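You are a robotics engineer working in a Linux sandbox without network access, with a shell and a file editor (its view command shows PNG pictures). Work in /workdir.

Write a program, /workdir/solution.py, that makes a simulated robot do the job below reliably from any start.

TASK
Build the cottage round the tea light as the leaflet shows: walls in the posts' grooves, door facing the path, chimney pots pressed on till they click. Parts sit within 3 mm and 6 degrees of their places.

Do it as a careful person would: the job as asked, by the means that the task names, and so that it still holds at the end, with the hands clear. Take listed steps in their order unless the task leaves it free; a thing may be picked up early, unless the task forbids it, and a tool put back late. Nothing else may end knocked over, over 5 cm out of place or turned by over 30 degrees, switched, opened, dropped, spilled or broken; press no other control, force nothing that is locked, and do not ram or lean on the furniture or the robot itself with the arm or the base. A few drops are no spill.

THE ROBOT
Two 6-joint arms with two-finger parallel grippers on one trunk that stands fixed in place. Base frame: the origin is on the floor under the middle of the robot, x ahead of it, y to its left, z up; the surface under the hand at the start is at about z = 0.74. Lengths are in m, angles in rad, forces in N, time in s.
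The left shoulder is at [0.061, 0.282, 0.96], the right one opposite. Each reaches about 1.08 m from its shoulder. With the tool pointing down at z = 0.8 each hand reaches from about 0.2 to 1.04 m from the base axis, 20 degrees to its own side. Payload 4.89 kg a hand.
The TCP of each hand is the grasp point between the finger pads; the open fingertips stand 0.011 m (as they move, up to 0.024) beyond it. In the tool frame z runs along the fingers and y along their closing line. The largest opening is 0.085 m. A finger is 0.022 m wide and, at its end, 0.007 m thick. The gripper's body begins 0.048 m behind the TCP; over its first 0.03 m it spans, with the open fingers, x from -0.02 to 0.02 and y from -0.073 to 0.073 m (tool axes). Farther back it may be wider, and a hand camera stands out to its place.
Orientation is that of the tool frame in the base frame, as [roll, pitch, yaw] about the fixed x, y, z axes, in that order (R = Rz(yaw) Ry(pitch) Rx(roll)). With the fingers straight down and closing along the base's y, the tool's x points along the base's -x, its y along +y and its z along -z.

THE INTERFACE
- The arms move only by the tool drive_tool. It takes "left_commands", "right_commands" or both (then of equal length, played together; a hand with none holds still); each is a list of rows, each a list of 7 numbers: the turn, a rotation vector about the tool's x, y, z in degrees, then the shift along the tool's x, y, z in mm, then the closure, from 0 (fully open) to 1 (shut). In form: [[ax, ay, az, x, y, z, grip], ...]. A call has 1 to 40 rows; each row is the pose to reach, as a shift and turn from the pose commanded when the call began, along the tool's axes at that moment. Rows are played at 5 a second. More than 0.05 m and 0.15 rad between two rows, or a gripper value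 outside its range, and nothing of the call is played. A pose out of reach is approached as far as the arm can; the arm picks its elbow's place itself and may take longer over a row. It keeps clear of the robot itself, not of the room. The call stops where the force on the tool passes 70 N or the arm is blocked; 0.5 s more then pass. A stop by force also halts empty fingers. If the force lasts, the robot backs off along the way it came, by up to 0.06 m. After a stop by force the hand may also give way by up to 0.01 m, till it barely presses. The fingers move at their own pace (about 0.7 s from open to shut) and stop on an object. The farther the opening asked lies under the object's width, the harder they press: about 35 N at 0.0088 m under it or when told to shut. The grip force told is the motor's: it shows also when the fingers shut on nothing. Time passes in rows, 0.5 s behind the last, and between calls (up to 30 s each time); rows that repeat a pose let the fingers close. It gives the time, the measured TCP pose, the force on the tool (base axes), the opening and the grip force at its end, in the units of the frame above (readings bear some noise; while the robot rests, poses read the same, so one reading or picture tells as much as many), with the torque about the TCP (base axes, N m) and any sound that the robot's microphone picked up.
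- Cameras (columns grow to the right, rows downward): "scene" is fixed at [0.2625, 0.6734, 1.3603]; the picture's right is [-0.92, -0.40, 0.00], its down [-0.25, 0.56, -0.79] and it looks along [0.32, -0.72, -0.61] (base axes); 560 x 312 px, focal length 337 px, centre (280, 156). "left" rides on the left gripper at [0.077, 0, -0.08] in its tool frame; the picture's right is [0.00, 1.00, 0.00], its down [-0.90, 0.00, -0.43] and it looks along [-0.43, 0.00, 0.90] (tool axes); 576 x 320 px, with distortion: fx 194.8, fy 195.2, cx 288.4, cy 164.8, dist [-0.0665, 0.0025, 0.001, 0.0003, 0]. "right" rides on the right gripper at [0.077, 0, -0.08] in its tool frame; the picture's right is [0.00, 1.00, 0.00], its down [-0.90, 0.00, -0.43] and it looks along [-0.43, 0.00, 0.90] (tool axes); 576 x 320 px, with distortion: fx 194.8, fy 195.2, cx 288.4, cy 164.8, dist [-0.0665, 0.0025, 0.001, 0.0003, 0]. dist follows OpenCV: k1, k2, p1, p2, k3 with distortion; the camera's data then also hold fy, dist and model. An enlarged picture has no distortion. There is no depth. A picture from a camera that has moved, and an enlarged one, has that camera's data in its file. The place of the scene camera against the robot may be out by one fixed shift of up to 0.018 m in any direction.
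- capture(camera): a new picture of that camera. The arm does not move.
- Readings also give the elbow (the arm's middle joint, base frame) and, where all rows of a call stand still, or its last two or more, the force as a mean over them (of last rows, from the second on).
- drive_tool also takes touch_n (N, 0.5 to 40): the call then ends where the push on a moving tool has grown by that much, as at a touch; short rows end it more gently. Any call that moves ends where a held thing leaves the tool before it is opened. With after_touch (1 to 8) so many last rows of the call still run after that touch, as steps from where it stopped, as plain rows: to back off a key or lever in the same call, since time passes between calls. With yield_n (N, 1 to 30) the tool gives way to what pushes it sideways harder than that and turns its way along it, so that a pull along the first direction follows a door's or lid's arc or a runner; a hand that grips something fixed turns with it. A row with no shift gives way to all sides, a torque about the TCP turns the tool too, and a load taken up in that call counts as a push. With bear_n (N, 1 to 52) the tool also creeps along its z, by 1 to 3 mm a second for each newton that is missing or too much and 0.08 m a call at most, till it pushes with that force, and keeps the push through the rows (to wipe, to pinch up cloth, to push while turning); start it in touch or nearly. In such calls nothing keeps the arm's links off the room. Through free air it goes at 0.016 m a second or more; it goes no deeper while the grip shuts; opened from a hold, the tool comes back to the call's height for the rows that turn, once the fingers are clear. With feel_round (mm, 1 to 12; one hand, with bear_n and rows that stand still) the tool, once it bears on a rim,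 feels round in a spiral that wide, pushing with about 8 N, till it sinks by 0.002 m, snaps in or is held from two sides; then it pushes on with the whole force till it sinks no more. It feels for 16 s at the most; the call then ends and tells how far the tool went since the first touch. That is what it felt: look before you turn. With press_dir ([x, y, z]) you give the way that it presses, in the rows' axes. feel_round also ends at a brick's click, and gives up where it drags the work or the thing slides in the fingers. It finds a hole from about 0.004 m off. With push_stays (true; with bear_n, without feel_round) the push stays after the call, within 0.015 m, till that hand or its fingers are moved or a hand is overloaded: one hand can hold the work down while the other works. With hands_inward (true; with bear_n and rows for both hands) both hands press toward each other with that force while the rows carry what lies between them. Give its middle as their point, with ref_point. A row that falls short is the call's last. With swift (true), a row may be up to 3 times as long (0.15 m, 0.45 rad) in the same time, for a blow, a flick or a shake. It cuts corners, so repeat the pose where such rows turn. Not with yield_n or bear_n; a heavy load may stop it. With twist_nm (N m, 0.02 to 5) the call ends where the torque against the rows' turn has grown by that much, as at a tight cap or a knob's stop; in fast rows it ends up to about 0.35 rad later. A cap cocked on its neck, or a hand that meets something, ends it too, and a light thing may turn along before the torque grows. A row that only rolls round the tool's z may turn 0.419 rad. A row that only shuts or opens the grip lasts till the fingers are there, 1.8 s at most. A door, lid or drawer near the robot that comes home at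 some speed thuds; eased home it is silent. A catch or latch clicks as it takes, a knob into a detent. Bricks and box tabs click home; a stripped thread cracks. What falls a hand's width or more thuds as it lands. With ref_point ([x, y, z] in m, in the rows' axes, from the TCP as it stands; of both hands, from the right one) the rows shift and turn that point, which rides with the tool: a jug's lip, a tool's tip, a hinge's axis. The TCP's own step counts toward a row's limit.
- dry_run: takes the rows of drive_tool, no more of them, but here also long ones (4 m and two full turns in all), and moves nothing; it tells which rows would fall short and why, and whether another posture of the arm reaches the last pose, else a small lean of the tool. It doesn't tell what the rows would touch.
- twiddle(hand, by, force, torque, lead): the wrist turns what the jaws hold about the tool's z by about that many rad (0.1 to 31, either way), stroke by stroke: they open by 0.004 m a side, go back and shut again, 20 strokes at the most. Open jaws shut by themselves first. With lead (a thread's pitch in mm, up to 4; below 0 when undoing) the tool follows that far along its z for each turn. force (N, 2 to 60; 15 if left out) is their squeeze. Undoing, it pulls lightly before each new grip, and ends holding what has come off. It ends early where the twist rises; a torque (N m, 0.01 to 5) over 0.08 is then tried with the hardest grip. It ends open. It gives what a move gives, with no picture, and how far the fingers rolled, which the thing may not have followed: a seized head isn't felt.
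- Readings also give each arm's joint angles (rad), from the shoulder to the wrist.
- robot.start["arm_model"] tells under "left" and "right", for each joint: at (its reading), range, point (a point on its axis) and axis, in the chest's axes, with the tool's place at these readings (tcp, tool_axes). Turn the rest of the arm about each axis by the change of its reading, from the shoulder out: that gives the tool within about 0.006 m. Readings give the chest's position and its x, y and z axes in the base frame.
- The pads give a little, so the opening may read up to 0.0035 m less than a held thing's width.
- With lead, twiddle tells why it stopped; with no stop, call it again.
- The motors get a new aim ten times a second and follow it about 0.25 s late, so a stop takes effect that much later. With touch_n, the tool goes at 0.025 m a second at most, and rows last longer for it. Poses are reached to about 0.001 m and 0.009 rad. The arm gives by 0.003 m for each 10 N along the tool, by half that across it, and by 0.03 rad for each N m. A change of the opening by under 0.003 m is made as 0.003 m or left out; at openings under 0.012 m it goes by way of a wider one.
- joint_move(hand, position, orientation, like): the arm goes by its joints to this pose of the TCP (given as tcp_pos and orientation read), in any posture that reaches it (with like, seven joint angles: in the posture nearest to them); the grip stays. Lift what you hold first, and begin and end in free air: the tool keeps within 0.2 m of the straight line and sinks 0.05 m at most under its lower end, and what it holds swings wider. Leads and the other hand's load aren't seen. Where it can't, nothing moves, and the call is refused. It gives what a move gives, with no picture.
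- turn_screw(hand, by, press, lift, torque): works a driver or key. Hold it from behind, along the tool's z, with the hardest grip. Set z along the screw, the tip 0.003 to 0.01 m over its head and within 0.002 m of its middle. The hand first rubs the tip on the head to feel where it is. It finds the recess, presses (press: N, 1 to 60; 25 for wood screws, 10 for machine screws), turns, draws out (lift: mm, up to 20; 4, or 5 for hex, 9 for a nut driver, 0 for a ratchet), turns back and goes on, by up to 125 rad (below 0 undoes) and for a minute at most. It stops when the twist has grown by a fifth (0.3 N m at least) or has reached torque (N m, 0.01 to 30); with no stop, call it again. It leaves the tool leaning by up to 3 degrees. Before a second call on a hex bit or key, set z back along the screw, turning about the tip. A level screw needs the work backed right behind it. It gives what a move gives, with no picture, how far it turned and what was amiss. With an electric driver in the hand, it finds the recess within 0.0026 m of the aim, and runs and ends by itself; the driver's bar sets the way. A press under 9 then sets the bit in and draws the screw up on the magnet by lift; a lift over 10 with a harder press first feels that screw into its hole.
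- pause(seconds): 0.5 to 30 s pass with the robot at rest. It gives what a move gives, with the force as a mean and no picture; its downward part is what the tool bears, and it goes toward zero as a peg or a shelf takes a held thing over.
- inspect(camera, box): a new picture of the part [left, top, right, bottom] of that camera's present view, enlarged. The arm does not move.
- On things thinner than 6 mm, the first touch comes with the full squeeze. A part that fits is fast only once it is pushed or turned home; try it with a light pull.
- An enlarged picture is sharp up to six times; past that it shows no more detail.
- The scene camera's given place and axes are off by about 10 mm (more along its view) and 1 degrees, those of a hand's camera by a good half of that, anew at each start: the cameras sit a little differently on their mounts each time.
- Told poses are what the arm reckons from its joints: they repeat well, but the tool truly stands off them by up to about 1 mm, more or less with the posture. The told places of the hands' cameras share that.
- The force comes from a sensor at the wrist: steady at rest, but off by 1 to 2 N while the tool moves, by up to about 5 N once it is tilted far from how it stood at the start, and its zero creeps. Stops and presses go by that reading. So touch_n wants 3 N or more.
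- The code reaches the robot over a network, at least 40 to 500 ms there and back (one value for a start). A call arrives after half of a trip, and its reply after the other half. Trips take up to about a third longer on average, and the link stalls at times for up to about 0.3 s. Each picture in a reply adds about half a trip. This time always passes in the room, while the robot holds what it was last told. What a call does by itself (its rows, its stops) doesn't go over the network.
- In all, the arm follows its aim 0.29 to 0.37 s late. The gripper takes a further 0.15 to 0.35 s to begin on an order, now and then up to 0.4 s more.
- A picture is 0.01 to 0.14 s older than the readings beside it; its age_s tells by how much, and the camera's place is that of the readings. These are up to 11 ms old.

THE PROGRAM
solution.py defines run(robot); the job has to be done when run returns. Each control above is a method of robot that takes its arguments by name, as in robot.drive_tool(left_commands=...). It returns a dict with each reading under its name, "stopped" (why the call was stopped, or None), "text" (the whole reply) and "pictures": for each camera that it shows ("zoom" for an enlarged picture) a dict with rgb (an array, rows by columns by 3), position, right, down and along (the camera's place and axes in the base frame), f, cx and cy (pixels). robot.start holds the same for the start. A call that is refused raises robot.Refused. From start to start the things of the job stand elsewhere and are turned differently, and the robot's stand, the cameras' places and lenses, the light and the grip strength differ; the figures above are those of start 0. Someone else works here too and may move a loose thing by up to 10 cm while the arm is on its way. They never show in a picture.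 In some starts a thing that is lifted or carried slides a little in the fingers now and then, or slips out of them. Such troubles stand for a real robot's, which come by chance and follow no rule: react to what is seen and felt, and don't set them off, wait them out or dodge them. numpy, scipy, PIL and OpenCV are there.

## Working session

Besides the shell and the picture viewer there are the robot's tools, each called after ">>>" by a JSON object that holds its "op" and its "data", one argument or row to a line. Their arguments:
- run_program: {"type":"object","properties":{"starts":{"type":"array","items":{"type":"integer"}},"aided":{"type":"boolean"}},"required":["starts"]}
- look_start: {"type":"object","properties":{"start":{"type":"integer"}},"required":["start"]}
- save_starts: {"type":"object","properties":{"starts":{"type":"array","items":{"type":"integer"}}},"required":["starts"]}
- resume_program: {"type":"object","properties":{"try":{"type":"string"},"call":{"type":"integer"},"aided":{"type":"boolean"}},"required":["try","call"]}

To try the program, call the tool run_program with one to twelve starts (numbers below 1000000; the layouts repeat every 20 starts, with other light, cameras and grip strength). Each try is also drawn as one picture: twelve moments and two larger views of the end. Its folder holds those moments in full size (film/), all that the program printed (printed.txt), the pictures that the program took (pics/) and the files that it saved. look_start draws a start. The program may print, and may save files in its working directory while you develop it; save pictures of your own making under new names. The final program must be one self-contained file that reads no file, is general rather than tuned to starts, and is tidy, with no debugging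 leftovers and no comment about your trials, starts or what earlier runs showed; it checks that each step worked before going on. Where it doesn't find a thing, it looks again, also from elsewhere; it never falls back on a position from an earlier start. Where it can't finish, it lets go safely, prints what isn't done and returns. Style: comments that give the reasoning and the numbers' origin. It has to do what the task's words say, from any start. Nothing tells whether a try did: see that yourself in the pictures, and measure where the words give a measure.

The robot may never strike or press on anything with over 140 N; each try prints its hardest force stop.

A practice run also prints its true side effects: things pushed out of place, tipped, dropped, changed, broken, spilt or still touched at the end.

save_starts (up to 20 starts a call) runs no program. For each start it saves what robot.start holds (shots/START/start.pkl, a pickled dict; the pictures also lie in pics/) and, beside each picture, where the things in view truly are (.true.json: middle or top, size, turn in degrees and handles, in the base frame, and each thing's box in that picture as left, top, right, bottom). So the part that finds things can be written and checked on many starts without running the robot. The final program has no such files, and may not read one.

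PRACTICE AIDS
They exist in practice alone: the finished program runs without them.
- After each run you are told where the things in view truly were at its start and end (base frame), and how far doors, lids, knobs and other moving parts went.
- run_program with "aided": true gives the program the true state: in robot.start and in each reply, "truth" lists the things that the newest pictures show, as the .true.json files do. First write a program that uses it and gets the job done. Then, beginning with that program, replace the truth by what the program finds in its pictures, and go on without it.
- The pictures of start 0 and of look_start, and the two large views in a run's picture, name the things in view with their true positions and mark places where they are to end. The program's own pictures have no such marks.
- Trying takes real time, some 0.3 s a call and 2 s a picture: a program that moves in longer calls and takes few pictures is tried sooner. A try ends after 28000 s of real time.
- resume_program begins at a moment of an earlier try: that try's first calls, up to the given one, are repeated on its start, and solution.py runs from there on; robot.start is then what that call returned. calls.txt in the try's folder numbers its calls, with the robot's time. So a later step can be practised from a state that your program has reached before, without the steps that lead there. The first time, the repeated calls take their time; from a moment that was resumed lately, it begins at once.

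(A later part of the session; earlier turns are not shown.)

>>> {"op": "run_program", "data": {
  "starts": [40,41,42,43,44,47,48,49,50,51,52,53],
  "aided": true
}}

```text
start 40: the program ran to its end; ended at 1563 s after 763 calls; force stops 0; side effects: none; picture: runs/018_start40/film.png
truly, at the start (base frame, m): battery tea light middle [0.729, -0.184, 0.769], turned -36.0 degrees; grooved corner post middle [0.53, -0.13, 0.796], turned -90.0 degrees; grooved corner post middle [0.588, -0.13, 0.796], turned 0.0 degrees; grooved corner post middle [0.646, -0.13, 0.796], turned -180.0 degrees; grooved corner post middle [0.704, -0.13, 0.796], turned -90.0 degrees; plain wall middle [0.665, 0.168, 0.788], turned -90.0 degrees; window wall middle [0.51, 0.168, 0.788], turned -90.0 degrees; window wall middle [0.73, 0.168, 0.788], turned -90.0 degrees; door wall middle [0.585, 0.168, 0.788], turned -90.0 degrees; cottage roof middle [0.511, 0.309, 0.787], turned 50.0 degrees; fir tree middle [0.466, -0.346, 0.786], turned 101.0 degrees; chimney pot middle [0.531, -0.209, 0.762], turned 57.0 degrees; chimney pot middle [0.658, -0.096, 0.762], turned 163.0 degrees; cottage base middle [0.62, 0.01, 0.761], turned -90.0 degrees; cottage project board middle [0.62, 0.01, 0.751], turned -90.0 degrees; folded blue t-shirt middle [0.58, 0.55, 0.771], turned -89.0 degrees
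truly, at the end (base frame, m): grooved corner post middle [0.608, -0.036, 0.799], turned 0.0 degrees; grooved corner post middle [0.608, 0.056, 0.799], turned -90.0 degrees; grooved corner post middle [0.684, -0.036, 0.799], turned 90.0 degrees; grooved corner post middle [0.684, 0.056, 0.799], turned 179.0 degrees; plain wall middle [0.684, 0.01, 0.803], turned -90.0 degrees; window wall middle [0.647, -0.036, 0.803], turned 0.0 degrees; window wall middle [0.646, 0.056, 0.803], turned 0.0 degrees; door wall middle [0.608, 0.01, 0.803], turned -90.0 degrees; cottage roof middle [0.647, 0.01, 0.871], turned 90.0 degrees; fir tree middle [0.552, -0.035, 0.791], turned 59.0 degrees; chimney pot middle [0.691, 0.01, 0.909], turned -57.0 degrees; chimney pot middle [0.603, 0.01, 0.909], turned -148.0 degrees; cottage base middle [0.62, 0.01, 0.761], turned -90.0 degrees; cottage project board middle [0.62, 0.01, 0.751], turned -90.0 degrees; folded blue t-shirt middle [0.58, 0.55, 0.771], turned -89.0 degrees; red plug middle [0.496, -0.519, 0.747], turned -1.0 degrees
the tea light slipped out of the fingers; trying again
the post slipped out of the fingers; trying again
the post slipped out of the fingers; trying again
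the plain wall slipped out of the fingers; trying again
no clear way for the left hand; trying again
no clear way for the left hand; trying again
the window wall slipped out of the fingers; trying again
the door wall slipped out of the fingers; trying again
the roof slipped out of the fingers; trying again
the chimney pot slipped out of the fingers; trying again
the chimney pot has moved; trying again
the chimney pot slipped out of the fingers; trying again
the fir tree slipped out of the fingers; trying again
The cottage is built.
calls 763 t 1563 cpu 317

start 41: the program ran to its end; ended at 1066 s after 549 calls; force stops 0; side effects: none; picture: runs/018_start41/film.png
truly, at the start (base frame, m): battery tea light middle [0.681, -0.325, 0.769], turned -40.0 degrees; grooved corner post middle [0.53, -0.23, 0.796], turned -90.0 degrees; grooved corner post middle [0.588, -0.23, 0.796], turned 0.0 degrees; grooved corner post middle [0.646, -0.23, 0.796], turned -180.0 degrees; grooved corner post middle [0.704, -0.23, 0.796], turned -90.0 degrees; plain wall middle [0.665, 0.068, 0.788], turned -90.0 degrees; window wall middle [0.51, 0.068, 0.788], turned -90.0 degrees; window wall middle [0.73, 0.068, 0.788], turned -90.0 degrees; door wall middle [0.585, 0.068, 0.788], turned -90.0 degrees; cottage roof middle [0.511, 0.216, 0.787], turned -41.0 degrees; fir tree middle [0.485, -0.362, 0.786], turned 168.0 degrees; chimney pot middle [0.418, -0.227, 0.751], turned 42.0 degrees; chimney pot middle [0.513, -0.303, 0.762], turned -157.0 degrees; cottage base middle [0.62, -0.09, 0.761], turned -90.0 degrees; cottage project board middle [0.62, -0.09, 0.751], turned -90.0 degrees; cottage leaflet middle [0.872, -0.09, 0.873], turned -90.0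 degrees
truly, at the end (base frame, m): battery tea light middle [0.644, -0.09, 0.784], turned -32.0 degrees; grooved corner post middle [0.607, -0.136, 0.799], turned 1.0 degrees; grooved corner post middle [0.607, -0.044, 0.799], turned -88.0 degrees; grooved corner post middle [0.683, -0.136, 0.799], turned 90.0 degrees; grooved corner post middle [0.683, -0.043, 0.799], turned -180.0 degrees; plain wall middle [0.683, -0.089, 0.803], turned -90.0 degrees; window wall middle [0.646, -0.136, 0.803], turned 1.0 degrees; window wall middle [0.646, -0.043, 0.803], turned 0.0 degrees; door wall middle [0.607, -0.09, 0.803], turned -90.0 degrees; cottage roof middle [0.645, -0.089, 0.871], turned -90.0 degrees; fir tree middle [0.551, -0.136, 0.791], turned -179.0 degrees; chimney pot middle [0.689, -0.089, 0.909], turned 58.0 degrees; chimney pot middle [0.601, -0.09, 0.909], turned -121.0 degrees; cottage base middle [0.619, -0.09, 0.761], turned -90.0 degrees; cottage project board middle [0.62, -0.09, 0.751], turned -90.0 degrees; red plug middle [0.496, -0.619, 0.747], turned -1.0 degrees
the tea light slipped out of the fingers; trying again
the post slipped out of the fingers; trying again
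the fingers met something on their way down to the post; trying again
the door wall slipped out of the fingers; trying again
the roof slipped out of the fingers; trying again
the chimney pot slipped out of the fingers; trying again
the chimney pot slipped out of the fingers; trying again
The cottage is built.
calls 549 t 1066 cpu 156

start 42: the program ran to its end; ended at 1747 s after 831 calls; force stops 0; side effects: none; picture: runs/018_start42/film.png
truly, at the start (base frame, m): battery tea light middle [0.485, -0.434, 0.764], turned 20.0 degrees; grooved corner post middle [0.53, -0.18, 0.796], turned -90.0 degrees; grooved corner post middle [0.588, -0.18, 0.796], turned 0.0 degrees; grooved corner post middle [0.646, -0.18, 0.796], turned -180.0 degrees; grooved corner post middle [0.704, -0.18, 0.796], turned -90.0 degrees; plain wall middle [0.665, 0.118, 0.788], turned -90.0 degrees; window wall middle [0.51, 0.118, 0.788], turned -90.0 degrees; window wall middle [0.73, 0.118, 0.788], turned -90.0 degrees; door wall middle [0.585, 0.118, 0.788], turned -90.0 degrees; cottage roof middle [0.579, 0.27, 0.787], turned -81.0 degrees; fir tree middle [0.624, -0.402, 0.786], turned 89.0 degrees; chimney pot middle [0.693, -0.233, 0.762], turned -152.0 degrees; chimney pot middle [0.597, -0.228, 0.762], turned 81.0 degrees; blue plug middle [0.556, -0.579, 0.747], turned -1.0 degrees; cottage base middle [0.62, -0.04, 0.761], turned -90.0 degrees; cottage project board middle [0.62, -0.04, 0.751], turned -90.0 degrees
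truly, at the end (base frame, m): battery tea light middle [0.645, -0.039, 0.784], turned 67.0 degrees; grooved corner post middle [0.608, -0.085, 0.799], turned 0.0 degrees; grooved corner post middle [0.608, 0.007, 0.799], turned -90.0 degrees; grooved corner post middle [0.685, -0.127, 0.774], turned -90.0 degrees; grooved corner post middle [0.684, 0.054, 0.77], turned 180.0 degrees; plain wall middle [0.676, -0.039, 0.787], turned -96.0 degrees; window wall middle [0.646, -0.085, 0.803], turned -180.0 degrees; window wall middle [0.647, 0.007, 0.803], turned -1.0 degrees; door wall middle [0.608, -0.039, 0.803], turned -90.0 degrees; cottage roof middle [0.647, -0.039, 0.871], turned -90.0 degrees; fir tree middle [0.552, -0.085, 0.791], turned -45.0 degrees; chimney pot middle [0.604, -0.039, 0.91], turned 164.0 degrees; chimney pot middle [0.673, -0.04, 0.905], turned 101.0 degrees; cottage base middle [0.62, -0.039, 0.761], turned -90.0 degrees; cottage project board middle [0.62, -0.04, 0.751], turned -90.0 degrees; red plug middle [0.496, -0.569, 0.747], turned -1.0 degrees
the tea light slipped out of the fingers; trying again
the post slipped out of the fingers; trying again
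the plain wall slipped out of the fingers; trying again
the window wall slipped out of the fingers; trying again
the window wall does not seem to sit in its place; trying again
the door wall has moved; trying again
the roof slipped out of the fingers; trying again
the chimney pot has not clicked; trying again
GIVEN UP the chimney pot is nowhere to be seen
the chimney pot slipped out of the fingers; trying again
the roof does not seem to sit in its place
the chimney pot does not seem to sit in its place; trying again
the fir tree slipped out of the fingers; trying again
The cottage is built.
calls 831 t 1746 cpu 172

start 43: the program ran to its end; ended at 977 s after 228 calls; force stops 0; side effects: none; picture: runs/018_start43/film.png
truly, at the start (base frame, m): battery tea light middle [0.521, -0.199, 0.769], turned 17.0 degrees; grooved corner post middle [0.53, -0.13, 0.796], turned -90.0 degrees; grooved corner post middle [0.588, -0.13, 0.796], turned 0.0 degrees; grooved corner post middle [0.646, -0.13, 0.796], turned -180.0 degrees; grooved corner post middle [0.704, -0.13, 0.796], turned -90.0 degrees; plain wall middle [0.665, 0.168, 0.788], turned -90.0 degrees; window wall middle [0.51, 0.168, 0.788], turned -90.0 degrees; window wall middle [0.73, 0.168, 0.788], turned -90.0 degrees; door wall middle [0.585, 0.168, 0.788], turned -90.0 degrees; cottage roof middle [0.484, 0.302, 0.787], turned 21.0 degrees; fir tree middle [0.496, -0.358, 0.786], turned -60.0 degrees; chimney pot middle [0.663, -0.232, 0.762], turned -171.0 degrees; chimney pot middle [0.437, -0.253, 0.751], turned -174.0 degrees; cottage base middle [0.62, 0.01, 0.761], turned -90.0 degrees; cottage project board middle [0.62, 0.01, 0.751], turned -90.0 degrees;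 cottage leaflet middle [0.871, 0.01, 0.873], turned -90.0 degrees
truly, at the end (base frame, m): battery tea light middle [0.646, 0.01, 0.784], turned 24.0 degrees; grooved corner post middle [0.53, -0.13, 0.796], turned -90.0 degrees; grooved corner post middle [0.588, -0.13, 0.796], turned 0.0 degrees; grooved corner post middle [0.646, -0.13, 0.796], turned 180.0 degrees; grooved corner post middle [0.608, -0.104, 0.76], turned -88.0 degrees; plain wall middle [0.665, 0.168, 0.788], turned -90.0 degrees; window wall middle [0.51, 0.168, 0.788], turned -90.0 degrees; window wall middle [0.73, 0.168, 0.788], turned -90.0 degrees; door wall middle [0.585, 0.168, 0.788], turned -90.0 degrees; cottage roof middle [0.484, 0.302, 0.787], turned 21.0 degrees; fir tree middle [0.496, -0.358, 0.786], turned -60.0 degrees; chimney pot middle [0.663, -0.232, 0.762], turned -171.0 degrees; chimney pot middle [0.437, -0.253, 0.751], turned -174.0 degrees; cottage base middle [0.62, 0.01, 0.761], turned -90.0 degrees; cottage project board middle [0.62, 0.01, 0.751], turned -90.0 degrees; red plug middle [0.496, -0.519, 0.747], turned -1.0 degrees
the tea light slipped out of the fingers; trying again
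the post slipped out of the fingers; trying again
the post lies where the hands can't take it; trying again
the post lies where the hands can't take it; trying again
the post lies where the hands can't take it; trying again
the post lies where the hands can't take it; trying again
the post lies where the hands can't take it; trying again
the post lies where the hands can't take it; trying again
the post lies where the hands can't take it; trying again
the post lies where the hands can't take it; trying again
the post lies where the hands can't take it; trying again
the post lies where the hands can't take it; trying again
the post lies where the hands can't take it; trying again
GIVEN UP the post could not be put in its place
Not finished: the post could not be put in its place. Not in place: plain wall, window wall, window wall, door wall, post, post, post, post, roof, chimney pot, chimney pot, fir tree.
calls 228 t 977 cpu 808

start 44: the program ran to its end; ended at 1054 s after 512 calls; force stops 0; side effects: none; picture: runs/018_start44/film.png
truly, at the start (base frame, m): battery tea light middle [0.769, -0.316, 0.769], turned 109.0 degrees; grooved corner post middle [0.53, -0.18, 0.796], turned -90.0 degrees; grooved corner post middle [0.588, -0.18, 0.796], turned 0.0 degrees; grooved corner post middle [0.646, -0.18, 0.796], turned -180.0 degrees; grooved corner post middle [0.704, -0.18, 0.796], turned -90.0 degrees; plain wall middle [0.665, 0.118, 0.788], turned -90.0 degrees; window wall middle [0.51, 0.118, 0.788], turned -90.0 degrees; window wall middle [0.73, 0.118, 0.788], turned -90.0 degrees; door wall middle [0.585, 0.118, 0.788], turned -90.0 degrees; cottage roof middle [0.694, 0.296, 0.787], turned 78.0 degrees; fir tree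 middle [0.69, -0.362, 0.786], turned 30.0 degrees; chimney pot middle [0.676, -0.223, 0.762], turned 65.0 degrees; chimney pot middle [0.487, -0.266, 0.762], turned 11.0 degrees; cottage base middle [0.62, -0.04, 0.761], turned -90.0 degrees; cottage project board middle [0.62, -0.04, 0.751], turned -90.0 degrees; red plug middle [0.496, -0.569, 0.747], turned -1.0 degrees
truly, at the end (base frame, m): battery tea light middle [0.646, -0.04, 0.784], turned 114.0 degrees; grooved corner post middle [0.609, -0.086, 0.799], turned 0.0 degrees; grooved corner post middle [0.609, 0.006, 0.799], turned -90.0 degrees; grooved corner post middle [0.685, -0.085, 0.799], turned 90.0 degrees; grooved corner post middle [0.685, 0.007, 0.799], turned -180.0 degrees; plain wall middle [0.685, -0.04, 0.803], turned -91.0 degrees; window wall middle [0.647, -0.086, 0.803], turned -180.0 degrees; window wall middle [0.647, 0.006, 0.803], turned 0.0 degrees; door wall middle [0.609, -0.04, 0.803], turned -90.0 degrees; cottage roof middle [0.646, -0.04, 0.871], turned 90.0 degrees; fir tree middle [0.553, -0.085, 0.791], turned -29.0 degrees; chimney pot middle [0.602, -0.04, 0.909], turned 49.0 degrees; chimney pot middle [0.69, -0.04, 0.909], turned 8.0 degrees; cottage base middle [0.621, -0.04, 0.761], turned -90.0 degrees; cottage project board middle [0.62, -0.04, 0.751], turned -90.0 degrees; red plug middle [0.496, -0.569, 0.747], turned -1.0 degrees
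the tea light slipped out of the fingers; trying again
the post slipped out of the fingers; trying again
the window wall slipped out of the fingers; trying again
the roof slipped out of the fingers; trying again
the chimney pot slipped out of the fingers; trying again
the chimney pot slipped out of the fingers; trying again
the fir tree slipped out of the fingers; trying again
The cottage is built.
calls 512 t 1053 cpu 146

start 47: the program ran to its end; ended at 5276 s after 1688 calls; force stops 0; side effects: none; picture: runs/018_start47/film.png
truly, at the start (base frame, m): battery tea light middle [0.739, -0.236, 0.769], turned -76.0 degrees; grooved corner post middle [0.73, -0.18, 0.796], turned -90.0 degrees; grooved corner post middle [0.788, -0.18, 0.796], turned 0.0 degrees; grooved corner post middle [0.846, -0.18, 0.796], turned -180.0 degrees; grooved corner post middle [0.904, -0.18, 0.796], turned -90.0 degrees; plain wall middle [0.865, 0.118, 0.788], turned -90.0 degrees; window wall middle [0.71, 0.118, 0.788], turned -90.0 degrees; window wall middle [0.93, 0.118, 0.788], turned -90.0 degrees; door wall middle [0.785, 0.118, 0.788], turned -90.0 degrees; cottage roof middle [0.778, 0.289, 0.787], turned 140.0 degrees; fir tree middle [0.742, -0.31, 0.786], turned -50.0 degrees; chimney pot middle [0.65, -0.275, 0.751], turned -8.0 degrees; chimney pot middle [0.67, -0.314, 0.762], turned 140.0 degrees; cottage base middle [0.82, -0.04, 0.761], turned -90.0 degrees; cottage project board middle [0.82, -0.04, 0.751], turned -90.0 degrees; folded blue t-shirt middle [0.78, 0.5, 0.771], turned -89.0 degrees
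truly, at the end (base frame, m): battery tea light middle [0.845, -0.041, 0.784], turned -28.0 degrees; grooved corner post middle [0.806, -0.087, 0.799], turned 0.0 degrees; grooved corner post middle [0.806, 0.005, 0.799], turned -90.0 degrees; grooved corner post middle [0.882, -0.087, 0.799], turned 90.0 degrees; grooved corner post middle [0.883, 0.005, 0.799], turned -180.0 degrees; plain wall middle [0.828, 0.079, 0.765], turned -88.0 degrees; window wall middle [0.845, -0.087, 0.803], turned 0.0 degrees; window wall middle [0.992, -0.032, 0.783], turned 90.0 degrees; door wall middle [0.817, 0.116, 0.769], turned -95.0 degrees; cottage roof middle [0.845, -0.04, 0.871], turned 90.0 degrees; fir tree middle [0.75, -0.087, 0.791], turned -41.0 degrees; chimney pot middle [0.889, -0.041, 0.909], turned 99.0 degrees; chimney pot middle [0.801, -0.04, 0.909], turned -13.0 degrees; cottage base middle [0.819, -0.041, 0.761], turned -90.0 degrees; cottage project board middle [0.82, -0.04, 0.751], turned -90.0 degrees; red plug middle [0.696, -0.569, 0.747], turned -1.0 degrees
the tea light slipped out of the fingers; trying again
the plain wall slipped out of the fingers; trying again
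the plain wall lies where the hands can't take it; trying again
the plain wall lies where the hands can't take it; trying again
the plain wall lies where the hands can't take it; trying again
the plain wall lies where the hands can't take it; trying again
the plain wall lies where the hands can't take it; trying again
the plain wall lies where the hands can't take it; trying again
the plain wall lies where the hands can't take it; trying again
the plain wall lies where the hands can't take it; trying again
GIVEN UP the plain wall could not be put in its place
the window wall slipped out of the fingers; trying again
the window wall lies where the hands can't take it; trying again
the fingers did not close on the window wall as they should; trying again
the window wall slipped out of the fingers; trying again
the window wall lies where the hands can't take it; trying again
GIVEN UP the window wall is nowhere to be seen
the door wall slipped out of the fingers; trying again
GIVEN UP the door wall is nowhere to be seen
the chimney pot slipped out of the fingers; trying again
the chimney pot slipped out of the fingers; trying again
The cottage is built.
calls 1688 t 5275 cpu 1586

start 48: the program ran to its end; ended at 1151 s after 338 calls; force stops 0; side effects: none; picture: runs/018_start48/film.png
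truly, at the start (base frame, m): battery tea light middle [0.616, -0.162, 0.769], turned 135.0 degrees; grooved corner post middle [0.63, -0.08, 0.796], turned -90.0 degrees; grooved corner post middle [0.688, -0.08, 0.796], turned 0.0 degrees; grooved corner post middle [0.746, -0.08, 0.796], turned -180.0 degrees; grooved corner post middle [0.804, -0.08, 0.796], turned -90.0 degrees; plain wall middle [0.765, 0.218, 0.788], turned -90.0 degrees; window wall middle [0.61, 0.218, 0.788], turned -90.0 degrees; window wall middle [0.83, 0.218, 0.788], turned -90.0 degrees; door wall middle [0.685, 0.218, 0.788], turned -90.0 degrees; cottage roof middle [0.762, 0.367, 0.787], turned 28.0 degrees; fir tree middle [0.828, -0.148, 0.786], turned 40.0 degrees; chimney pot middle [0.519, -0.14, 0.751], turned -99.0 degrees; chimney pot middle [0.638, -0.335, 0.751], turned -97.0 degrees; folded blue t-shirt middle [0.68, 0.6, 0.771], turned -89.0 degrees; red plug middle [0.596, -0.469, 0.747], turned -1.0 degrees; folded blue t-shirt middle [0.69, 0.604, 0.75], turned -91.0 degrees
truly, at the end (base frame, m): battery tea light middle [0.745, 0.06, 0.784], turned 51.0 degrees; grooved corner post middle [0.63, -0.08, 0.796], turned -90.0 degrees; grooved corner post middle [0.688, -0.08, 0.796], turned 0.0 degrees; grooved corner post middle [0.746, -0.08, 0.796], turned 180.0 degrees; grooved corner post middle [0.82, 0.055, 0.76], turned 0.0 degrees; plain wall middle [0.765, 0.218, 0.788], turned -90.0 degrees; window wall middle [0.61, 0.218, 0.788], turned -90.0 degrees; window wall middle [0.83, 0.218, 0.788], turned -90.0 degrees; door wall middle [0.685, 0.218, 0.788], turned -90.0 degrees; cottage roof middle [0.762, 0.367, 0.787], turned 28.0 degrees; fir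 tree middle [0.828, -0.148, 0.786], turned 39.0 degrees; chimney pot middle [0.519, -0.14, 0.751], turned -99.0 degrees; chimney pot middle [0.638, -0.335, 0.751], turned -97.0 degrees; cottage base middle [0.719, 0.06, 0.761], turned -90.0 degrees; cottage project board middle [0.72, 0.06, 0.751], turned -90.0 degrees; red plug middle [0.596, -0.469, 0.747], turned -1.0 degrees
the tea light slipped out of the fingers; trying again
the post slipped out of the fingers; trying again
GIVEN UP the post could not be put in its place
Not finished: the post could not be put in its place. Not in place: plain wall, window wall, window wall, door wall, post, post, post, post, roof, chimney pot, chimney pot, fir tree.
calls 338 t 1150 cpu 427

start 49: the program ran to its end; ended at 1557 s after 633 calls; force stops 0; side effects: none; picture: runs/018_start49/film.png
truly, at the start (base frame, m): battery tea light middle [0.824, -0.391, 0.769], turned -71.0 degrees; grooved corner post middle [0.63, -0.23, 0.796], turned -90.0 degrees; grooved corner post middle [0.688, -0.23, 0.796], turned 0.0 degrees; grooved corner post middle [0.746, -0.23, 0.796], turned -180.0 degrees; grooved corner post middle [0.804, -0.23, 0.796], turned -90.0 degrees; plain wall middle [0.765, 0.068, 0.788], turned -90.0 degrees; window wall middle [0.61, 0.068, 0.788], turned -90.0 degrees; window wall middle [0.83, 0.068, 0.788], turned -90.0 degrees; door wall middle [0.685, 0.068, 0.788], turned -90.0 degrees; cottage roof middle [0.651, 0.238, 0.787], turned 36.0 degrees; fir tree middle [0.575, -0.184, 0.786], turned 137.0 degrees; chimney pot middle [0.54, -0.245, 0.749], turned -91.0 degrees; chimney pot middle [0.685, -0.424, 0.762], turned -145.0 degrees; red plug middle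 [0.596, -0.619, 0.747], turned -1.0 degrees; cottage base middle [0.72, -0.09, 0.761], turned -90.0 degrees; blue plug middle [0.656, -0.629, 0.747], turned -1.0 degrees
truly, at the end (base frame, m): battery tea light middle [0.745, -0.09, 0.784], turned -89.0 degrees; grooved corner post middle [0.708, -0.136, 0.799], turned 0.0 degrees; grooved corner post middle [0.708, -0.044, 0.799], turned -90.0 degrees; grooved corner post middle [0.784, -0.136, 0.799], turned 90.0 degrees; grooved corner post middle [0.784, -0.044, 0.799], turned -178.0 degrees; plain wall middle [0.737, 0.024, 0.762], turned 165.0 degrees; window wall middle [0.746, -0.136, 0.803], turned -180.0 degrees; window wall middle [0.747, -0.044, 0.803], turned -180.0 degrees; door wall middle [0.708, -0.09, 0.803], turned -90.0 degrees; cottage roof middle [0.746, -0.09, 0.872], turned 90.0 degrees; fir tree middle [0.652, -0.136, 0.791], turned 134.0 degrees; chimney pot middle [0.79, -0.091, 0.909], turned 162.0 degrees; chimney pot middle [0.702, -0.09, 0.909], turned -134.0 degrees; cottage base middle [0.72, -0.09, 0.761], turned -90.0 degrees; cottage project board middle [0.72, -0.09, 0.751], turned -90.0 degrees; folded blue t-shirt middle [0.68, 0.45, 0.771], turned -89.0 degrees
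the tea light slipped out of the fingers; trying again
the post slipped out of the fingers; trying again
the post slipped out of the fingers; trying again
the plain wall slipped out of the fingers; trying again
the plain wall lies where the hands can't take it; trying again
the plain wall lies where the hands can't take it; trying again
the plain wall lies where the hands can't take it; trying again
the plain wall lies where the hands can't take it; trying again
the plain wall lies where the hands can't take it; trying again
the plain wall lies where the hands can't take it; trying again
the plain wall lies where the hands can't take it; trying again
the plain wall lies where the hands can't take it; trying again
the plain wall lies where the hands can't take it; trying again
the plain wall lies where the hands can't take it; trying again
the plain wall lies where the hands can't take it; trying again
GIVEN UP the plain wall could not be put in its place
the window wall slipped out of the fingers; trying again
the window wall has moved; trying again
the fingers met something on their way down to the window wall; trying again
the chimney pot slipped out of the fingers; trying again
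the fir tree slipped out of the fingers; trying again
The cottage is built.
calls 633 t 1557 cpu 617

start 50: the program ran to its end; ended at 13064 s after 6466 calls; force stops 0; side effects: none; picture: runs/018_start50/film.png
truly, at the start (base frame, m): battery tea light middle [0.819, -0.266, 0.769], turned 118.0 degrees; grooved corner post middle [0.63, -0.13, 0.796], turned -90.0 degrees; grooved corner post middle [0.688, -0.13, 0.796], turned 0.0 degrees; grooved corner post middle [0.746, -0.13, 0.796], turned -180.0 degrees; grooved corner post middle [0.804, -0.13, 0.796], turned -90.0 degrees; plain wall middle [0.765, 0.168, 0.788], turned -90.0 degrees; window wall middle [0.61, 0.168, 0.788], turned -90.0 degrees; window wall middle [0.83, 0.168, 0.788], turned -90.0 degrees; door wall middle [0.685, 0.168, 0.788], turned -90.0 degrees; cottage roof middle [0.713, 0.29, 0.787], turned 93.0 degrees; fir tree middle [0.579, -0.227, 0.786], turned -42.0 degrees; chimney pot middle [0.697, -0.255, 0.762], turned 178.0 degrees; chimney pot middle [0.841, 0.031, 0.762], turned -82.0 degrees; cottage base middle [0.72, 0.01, 0.761], turned -90.0 degrees; cottage project board middle [0.72, 0.01, 0.751], turned -90.0 degrees; red plug middle [0.596, -0.519, 0.747], turned -1.0 degrees
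truly, at the end (base frame, m): battery tea light middle [0.747, 0.01, 0.784], turned 75.0 degrees; grooved corner post middle [0.759, -0.238, 0.76], turned -2.0 degrees; grooved corner post middle [0.703, 0.057, 0.8], turned -90.0 degrees; grooved corner post middle [0.787, -0.125, 0.772], turned 118.0 degrees; grooved corner post middle [0.809, 0.164, 0.76], turned 179.0 degrees; plain wall middle [0.848, 0.012, 0.757], turned -90.0 degrees; window wall middle [0.801, -0.225, 0.756], turned -2.0 degrees; window wall middle [0.74, 0.123, 0.766], turned 11.0 degrees; door wall middle [0.686, -0.002, 0.768], turned -71.0 degrees; cottage roof middle [0.766, 0.027, 0.83], turned 97.0 degrees; fir tree middle [0.65, -0.036, 0.791], turned -94.0 degrees; chimney pot middle [0.842, 0.107, 0.76], turned -10.0 degrees; chimney pot middle [0.614, 0.292, 0.762], turned -111.0 degrees; cottage base middle [0.719, 0.011, 0.761], turned -90.0 degrees; cottage project board middle [0.72, 0.01, 0.751], turned -90.0 degrees; red plug middle [0.596, -0.519, 0.747], turned -1.0 degrees
 its place; trying again
GIVEN UP the roof could not be put in its place
the roof could not be put in its place; trying again
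the roof does not seem to sit in its place
the roof does not seem to sit in its place; trying again
the roof does not seem to sit in its place; trying again
the roof does not seem to sit in its place; trying again
the roof does not seem to sit in its place; trying again
the roof slipped out of the fingers; trying again
the roof does not seem to sit in its place; trying again
the roof does not seem to sit in its place; trying again
the roof does not seem to sit in its place; trying again
the roof does not seem to sit in its place; trying again
the roof does not seem to sit in its place; trying again
the roof does not seem to sit in its place; trying again
the roof does not seem to sit in its place; trying again
GIVEN UP the roof could not be put in its place
the roof could not be put in its place; trying again
GIVEN UP the chimney pot could not be put in its place
the fir tree slipped out of the fingers; trying again
the fir tree slipped out of the fingers; trying again
the fir tree does not go into its place; trying again
the fir tree does not seem to sit in its place; trying again
the fir tree does not seem to sit in its place; trying again
the fir tree does not go into its place; trying again
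the fir tree does not seem to sit in its place; trying again
the fir tree does not seem to sit in its place; trying again
the fir tree does not seem to sit in its place; trying again
the fir tree does not seem to sit in its place; trying again
the roof does not seem to sit in its place
the roof does not seem to sit in its place; trying again
the roof does not seem to sit in its place; trying again
the roof does not seem to sit in its place; trying again
the roof does not seem to sit in its place; trying again
the roof does not seem to sit in its place; trying again
the roof does not seem to sit in its place; trying again
the roof does not seem to sit in its place; trying again
the roof does not seem to sit in its place; trying again
the roof does not seem to sit in its place; trying again
the roof does not seem to sit in its place; trying again
the roof does not seem to sit in its place; trying again
the roof does not seem to sit in its place; trying again
GIVEN UP the roof could not be put in its place
Not finished: the roof could not be put in its place. Not in place: window wall, roof, chimney pot, chimney pot.
calls 6466 t 13064 cpu 2084

start 51: the program ran to its end; ended at 1297 s after 667 calls; force stops 0; side effects: none; picture: runs/018_start51/film.png
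truly, at the start (base frame, m): battery tea light middle [0.844, -0.355, 0.769], turned -98.0 degrees; grooved corner post middle [0.68, -0.23, 0.796], turned -90.0 degrees; grooved corner post middle [0.738, -0.23, 0.796], turned 0.0 degrees; grooved corner post middle [0.796, -0.23, 0.796], turned -180.0 degrees; grooved corner post middle [0.854, -0.23, 0.796], turned -90.0 degrees; plain wall middle [0.815, 0.068, 0.788], turned -90.0 degrees; window wall middle [0.66, 0.068, 0.788], turned -90.0 degrees; window wall middle [0.88, 0.068, 0.788], turned -90.0 degrees; door wall middle [0.735, 0.068, 0.788], turned -90.0 degrees; cottage roof middle [0.759, 0.243, 0.787], turned -144.0 degrees; fir tree middle [0.54, -0.179, 0.751], turned 171.0 degrees; chimney pot middle [0.757, -0.336, 0.762], turned 45.0 degrees; chimney pot middle [0.593, -0.434, 0.749], turned -106.0 degrees; red plug middle [0.646, -0.619, 0.747], turned -1.0 degrees; blue plug middle [0.706, -0.629, 0.747], turned -1.0 degrees; black plug middle [0.676, -0.694, 0.747], turned -1.0 degrees
truly, at the end (base frame, m): battery tea light middle [0.797, -0.09, 0.784], turned -94.0 degrees; grooved corner post middle [0.759, -0.137, 0.799], turned -1.0 degrees; grooved corner post middle [0.759, -0.044, 0.799], turned -90.0 degrees; grooved corner post middle [0.835, -0.137, 0.799], turned 89.0 degrees; grooved corner post middle [0.835, -0.044, 0.799], turned 179.0 degrees; plain wall middle [0.883, -0.179, 0.763], turned 106.0 degrees; window wall middle [0.797, -0.137, 0.803], turned 180.0 degrees; window wall middle [0.797, -0.044, 0.803], turned 0.0 degrees; door wall middle [0.759, -0.091, 0.803], turned -90.0 degrees; cottage roof middle [0.797, -0.09, 0.871], turned 90.0 degrees;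 fir tree middle [0.703, -0.136, 0.791], turned 166.0 degrees; chimney pot middle [0.753, -0.09, 0.909], turned 92.0 degrees; chimney pot middle [0.841, -0.091, 0.909], turned 179.0 degrees; cottage base middle [0.771, -0.09, 0.761], turned -90.0 degrees; cottage project board middle [0.77, -0.09, 0.751], turned -90.0 degrees; red plug middle [0.646, -0.619, 0.747], turned -1.0 degrees
the post slipped out of the fingers; trying again
the post slipped out of the fingers; trying again
the plain wall slipped out of the fingers; trying again
GIVEN UP the plain wall is nowhere to be seen
the window wall slipped out of the fingers; trying again
the window wall slipped out of the fingers; trying again
the door wall slipped out of the fingers; trying again
the roof slipped out of the fingers; trying again
the chimney pot slipped out of the fingers; trying again
the fir tree slipped out of the fingers; trying again
The cottage is built.
calls 667 t 1297 cpu 162

start 52: the program ran to its end; ended at 1164 s after 546 calls; force stops 0; side effects: none; picture: runs/018_start52/film.png
truly, at the start (base frame, m): battery tea light middle [0.792, -0.269, 0.769], turned 113.0 degrees; grooved corner post middle [0.58, -0.13, 0.796], turned -90.0 degrees; grooved corner post middle [0.638, -0.13, 0.796], turned 0.0 degrees; grooved corner post middle [0.696, -0.13, 0.796], turned -180.0 degrees; grooved corner post middle [0.754, -0.13, 0.796], turned -90.0 degrees; plain wall middle [0.715, 0.168, 0.788], turned -90.0 degrees; window wall middle [0.56, 0.168, 0.788], turned -90.0 degrees; window wall middle [0.78, 0.168, 0.788], turned -90.0 degrees; door wall middle [0.635, 0.168, 0.788], turned -90.0 degrees; cottage roof middle [0.722, 0.316, 0.787], turned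 92.0 degrees; fir tree middle [0.541, -0.189, 0.786], turned 100.0 degrees; chimney pot middle [0.699, -0.391, 0.749], turned -15.0 degrees; chimney pot middle [0.619, -0.235, 0.762], turned 48.0 degrees; blue plug middle [0.606, -0.529, 0.747], turned -1.0 degrees; red plug middle [0.546, -0.519, 0.747], turned -1.0 degrees; yellow plug middle [0.636, -0.609, 0.747], turned -1.0 degrees
truly, at the end (base frame, m): battery tea light middle [0.694, 0.011, 0.784], turned 114.0 degrees; grooved corner post middle [0.657, -0.036, 0.799], turned 0.0 degrees; grooved corner post middle [0.657, 0.056, 0.799], turned -90.0 degrees; grooved corner post middle [0.734, -0.036, 0.799], turned 90.0 degrees; grooved corner post middle [0.733, 0.056, 0.799], turned -180.0 degrees; plain wall middle [0.734, 0.01, 0.803], turned -90.0 degrees; window wall middle [0.696, -0.036, 0.803], turned 179.0 degrees; window wall middle [0.695, 0.057, 0.803], turned 0.0 degrees; door wall middle [0.658, 0.011, 0.803], turned -91.0 degrees; cottage roof middle [0.696, 0.01, 0.871], turned 90.0 degrees; fir tree middle [0.601, -0.036, 0.791], turned 90.0 degrees; chimney pot middle [0.652, 0.01, 0.909], turned 60.0 degrees; chimney pot middle [0.74, 0.01, 0.909], turned 40.0 degrees; cottage base middle [0.669, 0.01, 0.761], turned -90.0 degrees; cottage project board middle [0.67, 0.01, 0.751], turned -90.0 degrees; red plug middle [0.546, -0.519, 0.747], turned -1.0 degrees
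the post slipped out of the fingers; trying again
the plain wall slipped out of the fingers; trying again
the window wall slipped out of the fingers; trying again
the door wall slipped out of the fingers; trying again
the roof slipped out of the fingers; trying again
the fir tree slipped out of the fingers; trying again
The cottage is built.
calls 546 t 1163 cpu 150

start 53: the program ran to its end; ended at 954 s after 505 calls; force stops 0; side effects: none; picture: runs/018_start53/film.png
truly, at the start (base frame, m): battery tea light middle [0.544, -0.039, 0.758], turned 116.0 degrees; grooved corner post middle [0.63, -0.08, 0.796], turned -90.0 degrees; grooved corner post middle [0.688, -0.08, 0.796], turned 0.0 degrees; grooved corner post middle [0.746, -0.08, 0.796], turned -180.0 degrees; grooved corner post middle [0.804, -0.08, 0.796], turned -90.0 degrees; plain wall middle [0.765, 0.218, 0.788], turned -90.0 degrees; window wall middle [0.61, 0.218, 0.788], turned -90.0 degrees; window wall middle [0.83, 0.218, 0.788], turned -90.0 degrees; door wall middle [0.685, 0.218, 0.788], turned -90.0 degrees; cottage roof middle [0.732, 0.37, 0.787], turned 137.0 degrees; fir tree middle [0.623, -0.181, 0.786], turned 7.0 degrees; chimney pot middle [0.595, -0.062, 0.762], turned -42.0 degrees; chimney pot middle [0.53, -0.153, 0.749], turned 62.0 degrees; cottage base middle [0.72, 0.06, 0.761], turned -90.0 degrees; cottage project board middle [0.72, 0.06, 0.751], turned -90.0 degrees; red plug middle [0.596, -0.469, 0.747], turned -1.0 degrees
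truly, at the end (base frame, m): battery tea light middle [0.747, 0.06, 0.784], turned 74.0 degrees; grooved corner post middle [0.708, 0.014, 0.799], turned 0.0 degrees; grooved corner post middle [0.708, 0.106, 0.799], turned -90.0 degrees; grooved corner post middle [0.785, 0.014, 0.799], turned 90.0 degrees; grooved corner post middle [0.785, 0.107, 0.799], turned -180.0 degrees; plain wall middle [0.785, 0.061, 0.803], turned -90.0 degrees; window wall middle [0.747, 0.014, 0.803], turned 0.0 degrees; window wall middle [0.747, 0.107, 0.803], turned 0.0 degrees; door wall middle [0.708, 0.06, 0.803], turned 90.0 degrees; cottage roof middle [0.746, 0.061, 0.871], turned 90.0 degrees; fir tree middle [0.652, 0.014, 0.791], turned 15.0 degrees; chimney pot middle [0.702, 0.061, 0.909], turned 39.0 degrees; chimney pot middle [0.79, 0.061, 0.909], turned -67.0 degrees; cottage base middle [0.72, 0.06, 0.761], turned -90.0 degrees; cottage project board middle [0.72, 0.06, 0.751], turned -90.0 degrees; red plug middle [0.596, -0.469, 0.747], turned -1.0 degrees
the tea light slipped out of the fingers; trying again
the post slipped out of the fingers; trying again
the window wall slipped out of the fingers; trying again
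the door wall slipped out of the fingers; trying again
the chimney pot slipped out of the fingers; trying again
the chimney pot slipped out of the fingers; trying again
The cottage is built.
calls 505 t 954 cpu 139
```

```bash
cd /workdir; cat nn.sh; echo; ./nn.sh 18 42 2000 | grep -vE "painted|anchor|sink|in hand|lined|gripped|last look|\] post" | sed -n '18,200p' | cut -c1-150
```

```text
#!/bin/bash
# nn.sh RUN START [lines]  : the tail of the notes, shortened
sed -e 's/stopped in row \([0-9]*\) ([a-z]* hand): the force on the tool changed.*/TOUCH\1/' -e 's/; the commanded pose.*//' runs/$(printf %03d $1)_start$2/notes.txt | cut -c1-190 | tail -${3:-30}

[102 219s] INJECTED DROP post 3
[103 222s] PRINT the post slipped out of the fingers; trying again
[111 237s] study post <[81.8, -108.3, -4.9] yaw -105.5 tilt 0.3> 0.86 146 55.65
[111 237s] grasp post right 1.57 40.0m 0.0m [0.0, 0.0, -15.5] [-0.0, -0.0, -90.0]
[133 277s] sits post [0.02, 0.54, -0.22]m [0.05, -0.12, 0.25] 0.86
[133 277s] grasp post right 0.68 40.0m 0.0m [0.0, 0.0, 89.94] [0.0, 0.0, -0.0]m
[153 312s] sits post [-0.01, -0.24, -0.17]m [-0.01, 0.09, 0.34] 0.76
[153 312s] grasp post right 0.69 40.0m 0.0m [0.0, 0.0, 90.36] [0.0, 0.0, 0.0]
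[172 344s] sits post [-0.0, 0.18, -0.38]m [-0.08, -0.07, 0.1] 0.84
[172 344s] grasp post right 0.62 40.0m 0.0m [0.0, 0.0, -0.23] [0.0, 0.0, 90.0]
[191 373s] sits post [0.01, 0.33, 0.03]m [0.02, 0.03, 0.07] 0.80
[195 382s] grasp plain wall left 0.42 26.0m 0.0m [0.08, -0.08, -89.98] [-0.0, -0.0, -90.22]
[202 396s] INJECTED DROP plain wall 10
[203 401s] HEARD thud
[203 401s] PRINT the plain wall slipped out of the fingers; trying again
[212 418s] study plain wall <[63.8, -0.2, 74.2] yaw -90.3 tilt 179.8> 0.94 49 3.46
[214 426s] study plain wall <[63.0, 36.4, 32.9] yaw 9.4 tilt 89.8> 0.88 76 8.02
[217 435s] shove plain wall right <[46.9, -0.6, 65.9] yaw 180.0 tilt 180.0> [0.04, 0.0, 0.0]
[233 492s] study plain wall <[75.8, -2.6, 74.1] yaw 90.2 tilt 172.5> 0.87 62 12.03
[240 510s] grasp plain wall right 2.06 26.0m 0.0m [5.38, 6.34, 89.97] [0.0, 0.0, 90.0]
[261 547s] sits plain wall [0.12, -0.97, 0.29]m [-0.23, 0.13, 0.06] 0.93
[269 564s] grasp window wall left 0.74 26.0m 0.0m [0.34, -0.34, -90.07] [0.0, 0.0, -0.18]
[277 582s] PRINT the window wall slipped out of the fingers; trying again
[285 598s] study window wall <[-50.9, 163.0, -0.2] yaw 67.5 tilt 89.9> 0.95 136 108.77
[291 613s] grasp window wall left 10.78 85.0m 28.0m [-10.67, -52.18, -20.76] [-29.03, 28.93, 86.75]
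[309 648s] sits window wall [-1.62, 1.69, -3.33]m [0.41, -0.65, 0.79] 0.29
[309 648s] PRINT the window wall does not seem to sit in its place; trying again
[320 672s] study window wall <[25.3, -39.2, 0.2] yaw 12.1 tilt 0.1> 0.90 78 34.50
[327 692s] grasp window wall right 24.3m 26.0m 0.0m [0.0, -0.0, 12.09] [0.0, 0.0, 0.07]
[350 733s] sits window wall [0.11, 0.17, -0.22]m [-0.27, 0.16, 0.42] 0.91
[358 750s] grasp window wall left 0.78 26.0m 0.0m [0.44, -0.44, -89.85] [0.0, 0.0, -0.42]
[380 788s] sits window wall [0.08, -1.36, -0.19]m [-0.62, 0.12, 0.01] 0.90
[382 791s] grasp door wall left 0.39 26.0m 0.0m [-0.06, 0.06, -89.96] [0.0, 0.0, -89.91]
[385 798s] PRINT the door wall has moved; trying again
[393 814s] study door wall <[-35.6, 158.2, -15.0] yaw 90.0 tilt 5.0> 0.88 92 35.05
[395 820s] grasp door wall left 2.15 26.0m 0.0m [3.88, 3.92, 89.97] [0.0, 0.0, 90.14]
[415 857s] sits door wall [-0.14, -0.47, 0.05]m [-0.37, -0.14, -0.19] 0.95
[415 857s] grasp roof left 43.4m 36.0m 0.0m [0.0, 0.0, 9.57] [0.0, 0.0, -0.0]m
[421 870s] INJECTED DROP roof 4
[422 873s] PRINT the roof slipped out of the fingers; trying again
[430 890s] study roof <[-40.7, 309.9, -9.4] yaw 9.8 tilt 0.0> 0.90 109 inf
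[430 890s] grasp roof left 2.68 36.0m 0.0m [-2.26, 26.44, 9.6] [0.0, 26.5, 0.0]
[451 925s] sits roof [-0.81, 0.1, -0.84]m [0.24, 1.32, 0.32] 0.80
[451 925s] grasp chimney pot right 0.97 40.0m 0.0m [0.0, 0.0, 17.54] [0.0, 0.0, 15.32]
[468 960s] press [1.39, 1.63, 3.56]m [2.7, -0.1, 13.6] None
[469 961s] press [1.39, 1.83, 3.36]m [2.4, 0.1, 21.3] None
[470 963s] press [1.79, 2.03, 2.96]m [1.9, 0.5, 28.9] None
[471 965s] press [2.09, 3.03, 2.76]m [1.0, 1.4, 34.8] None
[472 966s] press [2.39, 3.53, 2.56]m [1.8, 1.6, 42.7] None
[479 980s] on pot [0.33, 0.38, -14.21]m [-0.1, 0.4, -0.9]
[480 981s] press [0.97, 1.24, -2.03]m [1.0, -0.2, 4.2] None
[481 983s] press [1.17, 1.34, -2.53]m [1.3, -0.2, 10.6] None
[482 984s] press [1.57, 2.14, -3.03]m [0.7, -0.1, 18.4] None
[483 986s] press [1.47, 2.04, -3.13]m [0.9, -0.1, 26.1] None
[484 988s] press [2.07, 2.14, -3.03]m [0.8, 0.3, 31.3] None
[485 990s] press [2.87, 2.64, -3.23]m [1.0, 0.6, 38.4] None
[488 995s] PRINT the chimney pot has not clicked; trying again
[702 1488s] PRINT GIVEN UP the chimney pot is nowhere to be seen
[702 1488s] grasp chimney pot right 0.97 40.0m 0.0m [0.0, 0.0, 12.86] [0.0, 0.0, 15.32]
[710 1506s] INJECTED DROP chimney pot 4
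[711 1509s] HEARD thud
[711 1509s] PRINT the chimney pot slipped out of the fingers; trying again
[729 1549s] study chimney pot <[10.0, -80.9, -6.0] yaw 90.5 tilt 89.6> 0.69 42 40.55
[731 1556s] study chimney pot <[10.0, -80.9, -6.1] yaw 90.2 tilt 89.7> 0.74 89 86.44
[734 1564s] sits roof [-4.79, 1.07, -1.37]m [0.05, 1.54, 0.6] 0.78
[734 1564s] PRINT the roof does not seem to sit in its place
[740 1576s] study roof <[22.1, 1.1, 74.2] yaw 0.6 tilt 1.6> 0.86 91 144.19
[740 1576s] grasp roof right 75.7m 36.0m 0.0m [-0.16, 1.55, 0.58] [0.0, 0.0, 0.0]
[757 1605s] sits roof [-0.21, 0.21, -0.47]m [-0.19, 1.51, -0.07] 0.75
[757 1605s] grasp chimney pot right 9.34 40.0m 0.0m [41.49, -41.27, 83.22] [-19.33, 33.52, 57.76]
[772 1638s] press [0.4, 0.1, -0.7]m [-1.2, -2.3, 10.5] None
[773 1639s] HEARD snap
[773 1639s] press [0.3, 0.3, -2.4]m [-1.8, -2.1, 14.2] snap
[778 1644s] sits chimney pot [0.67, -0.22, 2.52]m [-0.37, 1.19, 0.0] 0.86
[778 1644s] PRINT the chimney pot does not seem to sit in its place; trying again
[786 1661s] study chimney pot <[-16.0, 1.1, 133.0] yaw -0.1 tilt 1.7> 0.78 80 119.42
[789 1665s] sits roof [-0.92, -0.04, -0.4]m [-0.09, 1.41, 0.42] 0.78
[791 1665s] sits chimney pot [0.7, 0.07, 2.05]m [-0.03, 1.57, 0.0] 0.83
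[791 1665s] grasp fir tree right 0.65 50.0m 0.0m [0.0, -14.0, 0.01] [1.83, -13.92, 14.93]
[797 1681s] INJECTED DROP fir tree 4
[798 1683s] PRINT the fir tree slipped out of the fingers; trying again
[806 1700s] study fir tree <[-11.8, -350.8, 2.1] yaw 68.3 tilt 106.0> 0.78 51 75.37
[806 1700s] grasp fir tree right 12.89 50.0m 0.0m [-32.05, 47.26, 62.91] [13.87, -51.75, 27.81]
[827 1740s] sits fir tree [0.56, 0.73, 0.3]m [-0.08, 0.14, 0.0] 0.71
[831 1746s] sits roof [-0.93, -0.42, -0.16]m [-0.07, 1.37, 0.36] 0.73
[831 1746s] PRINT The cottage is built.
```

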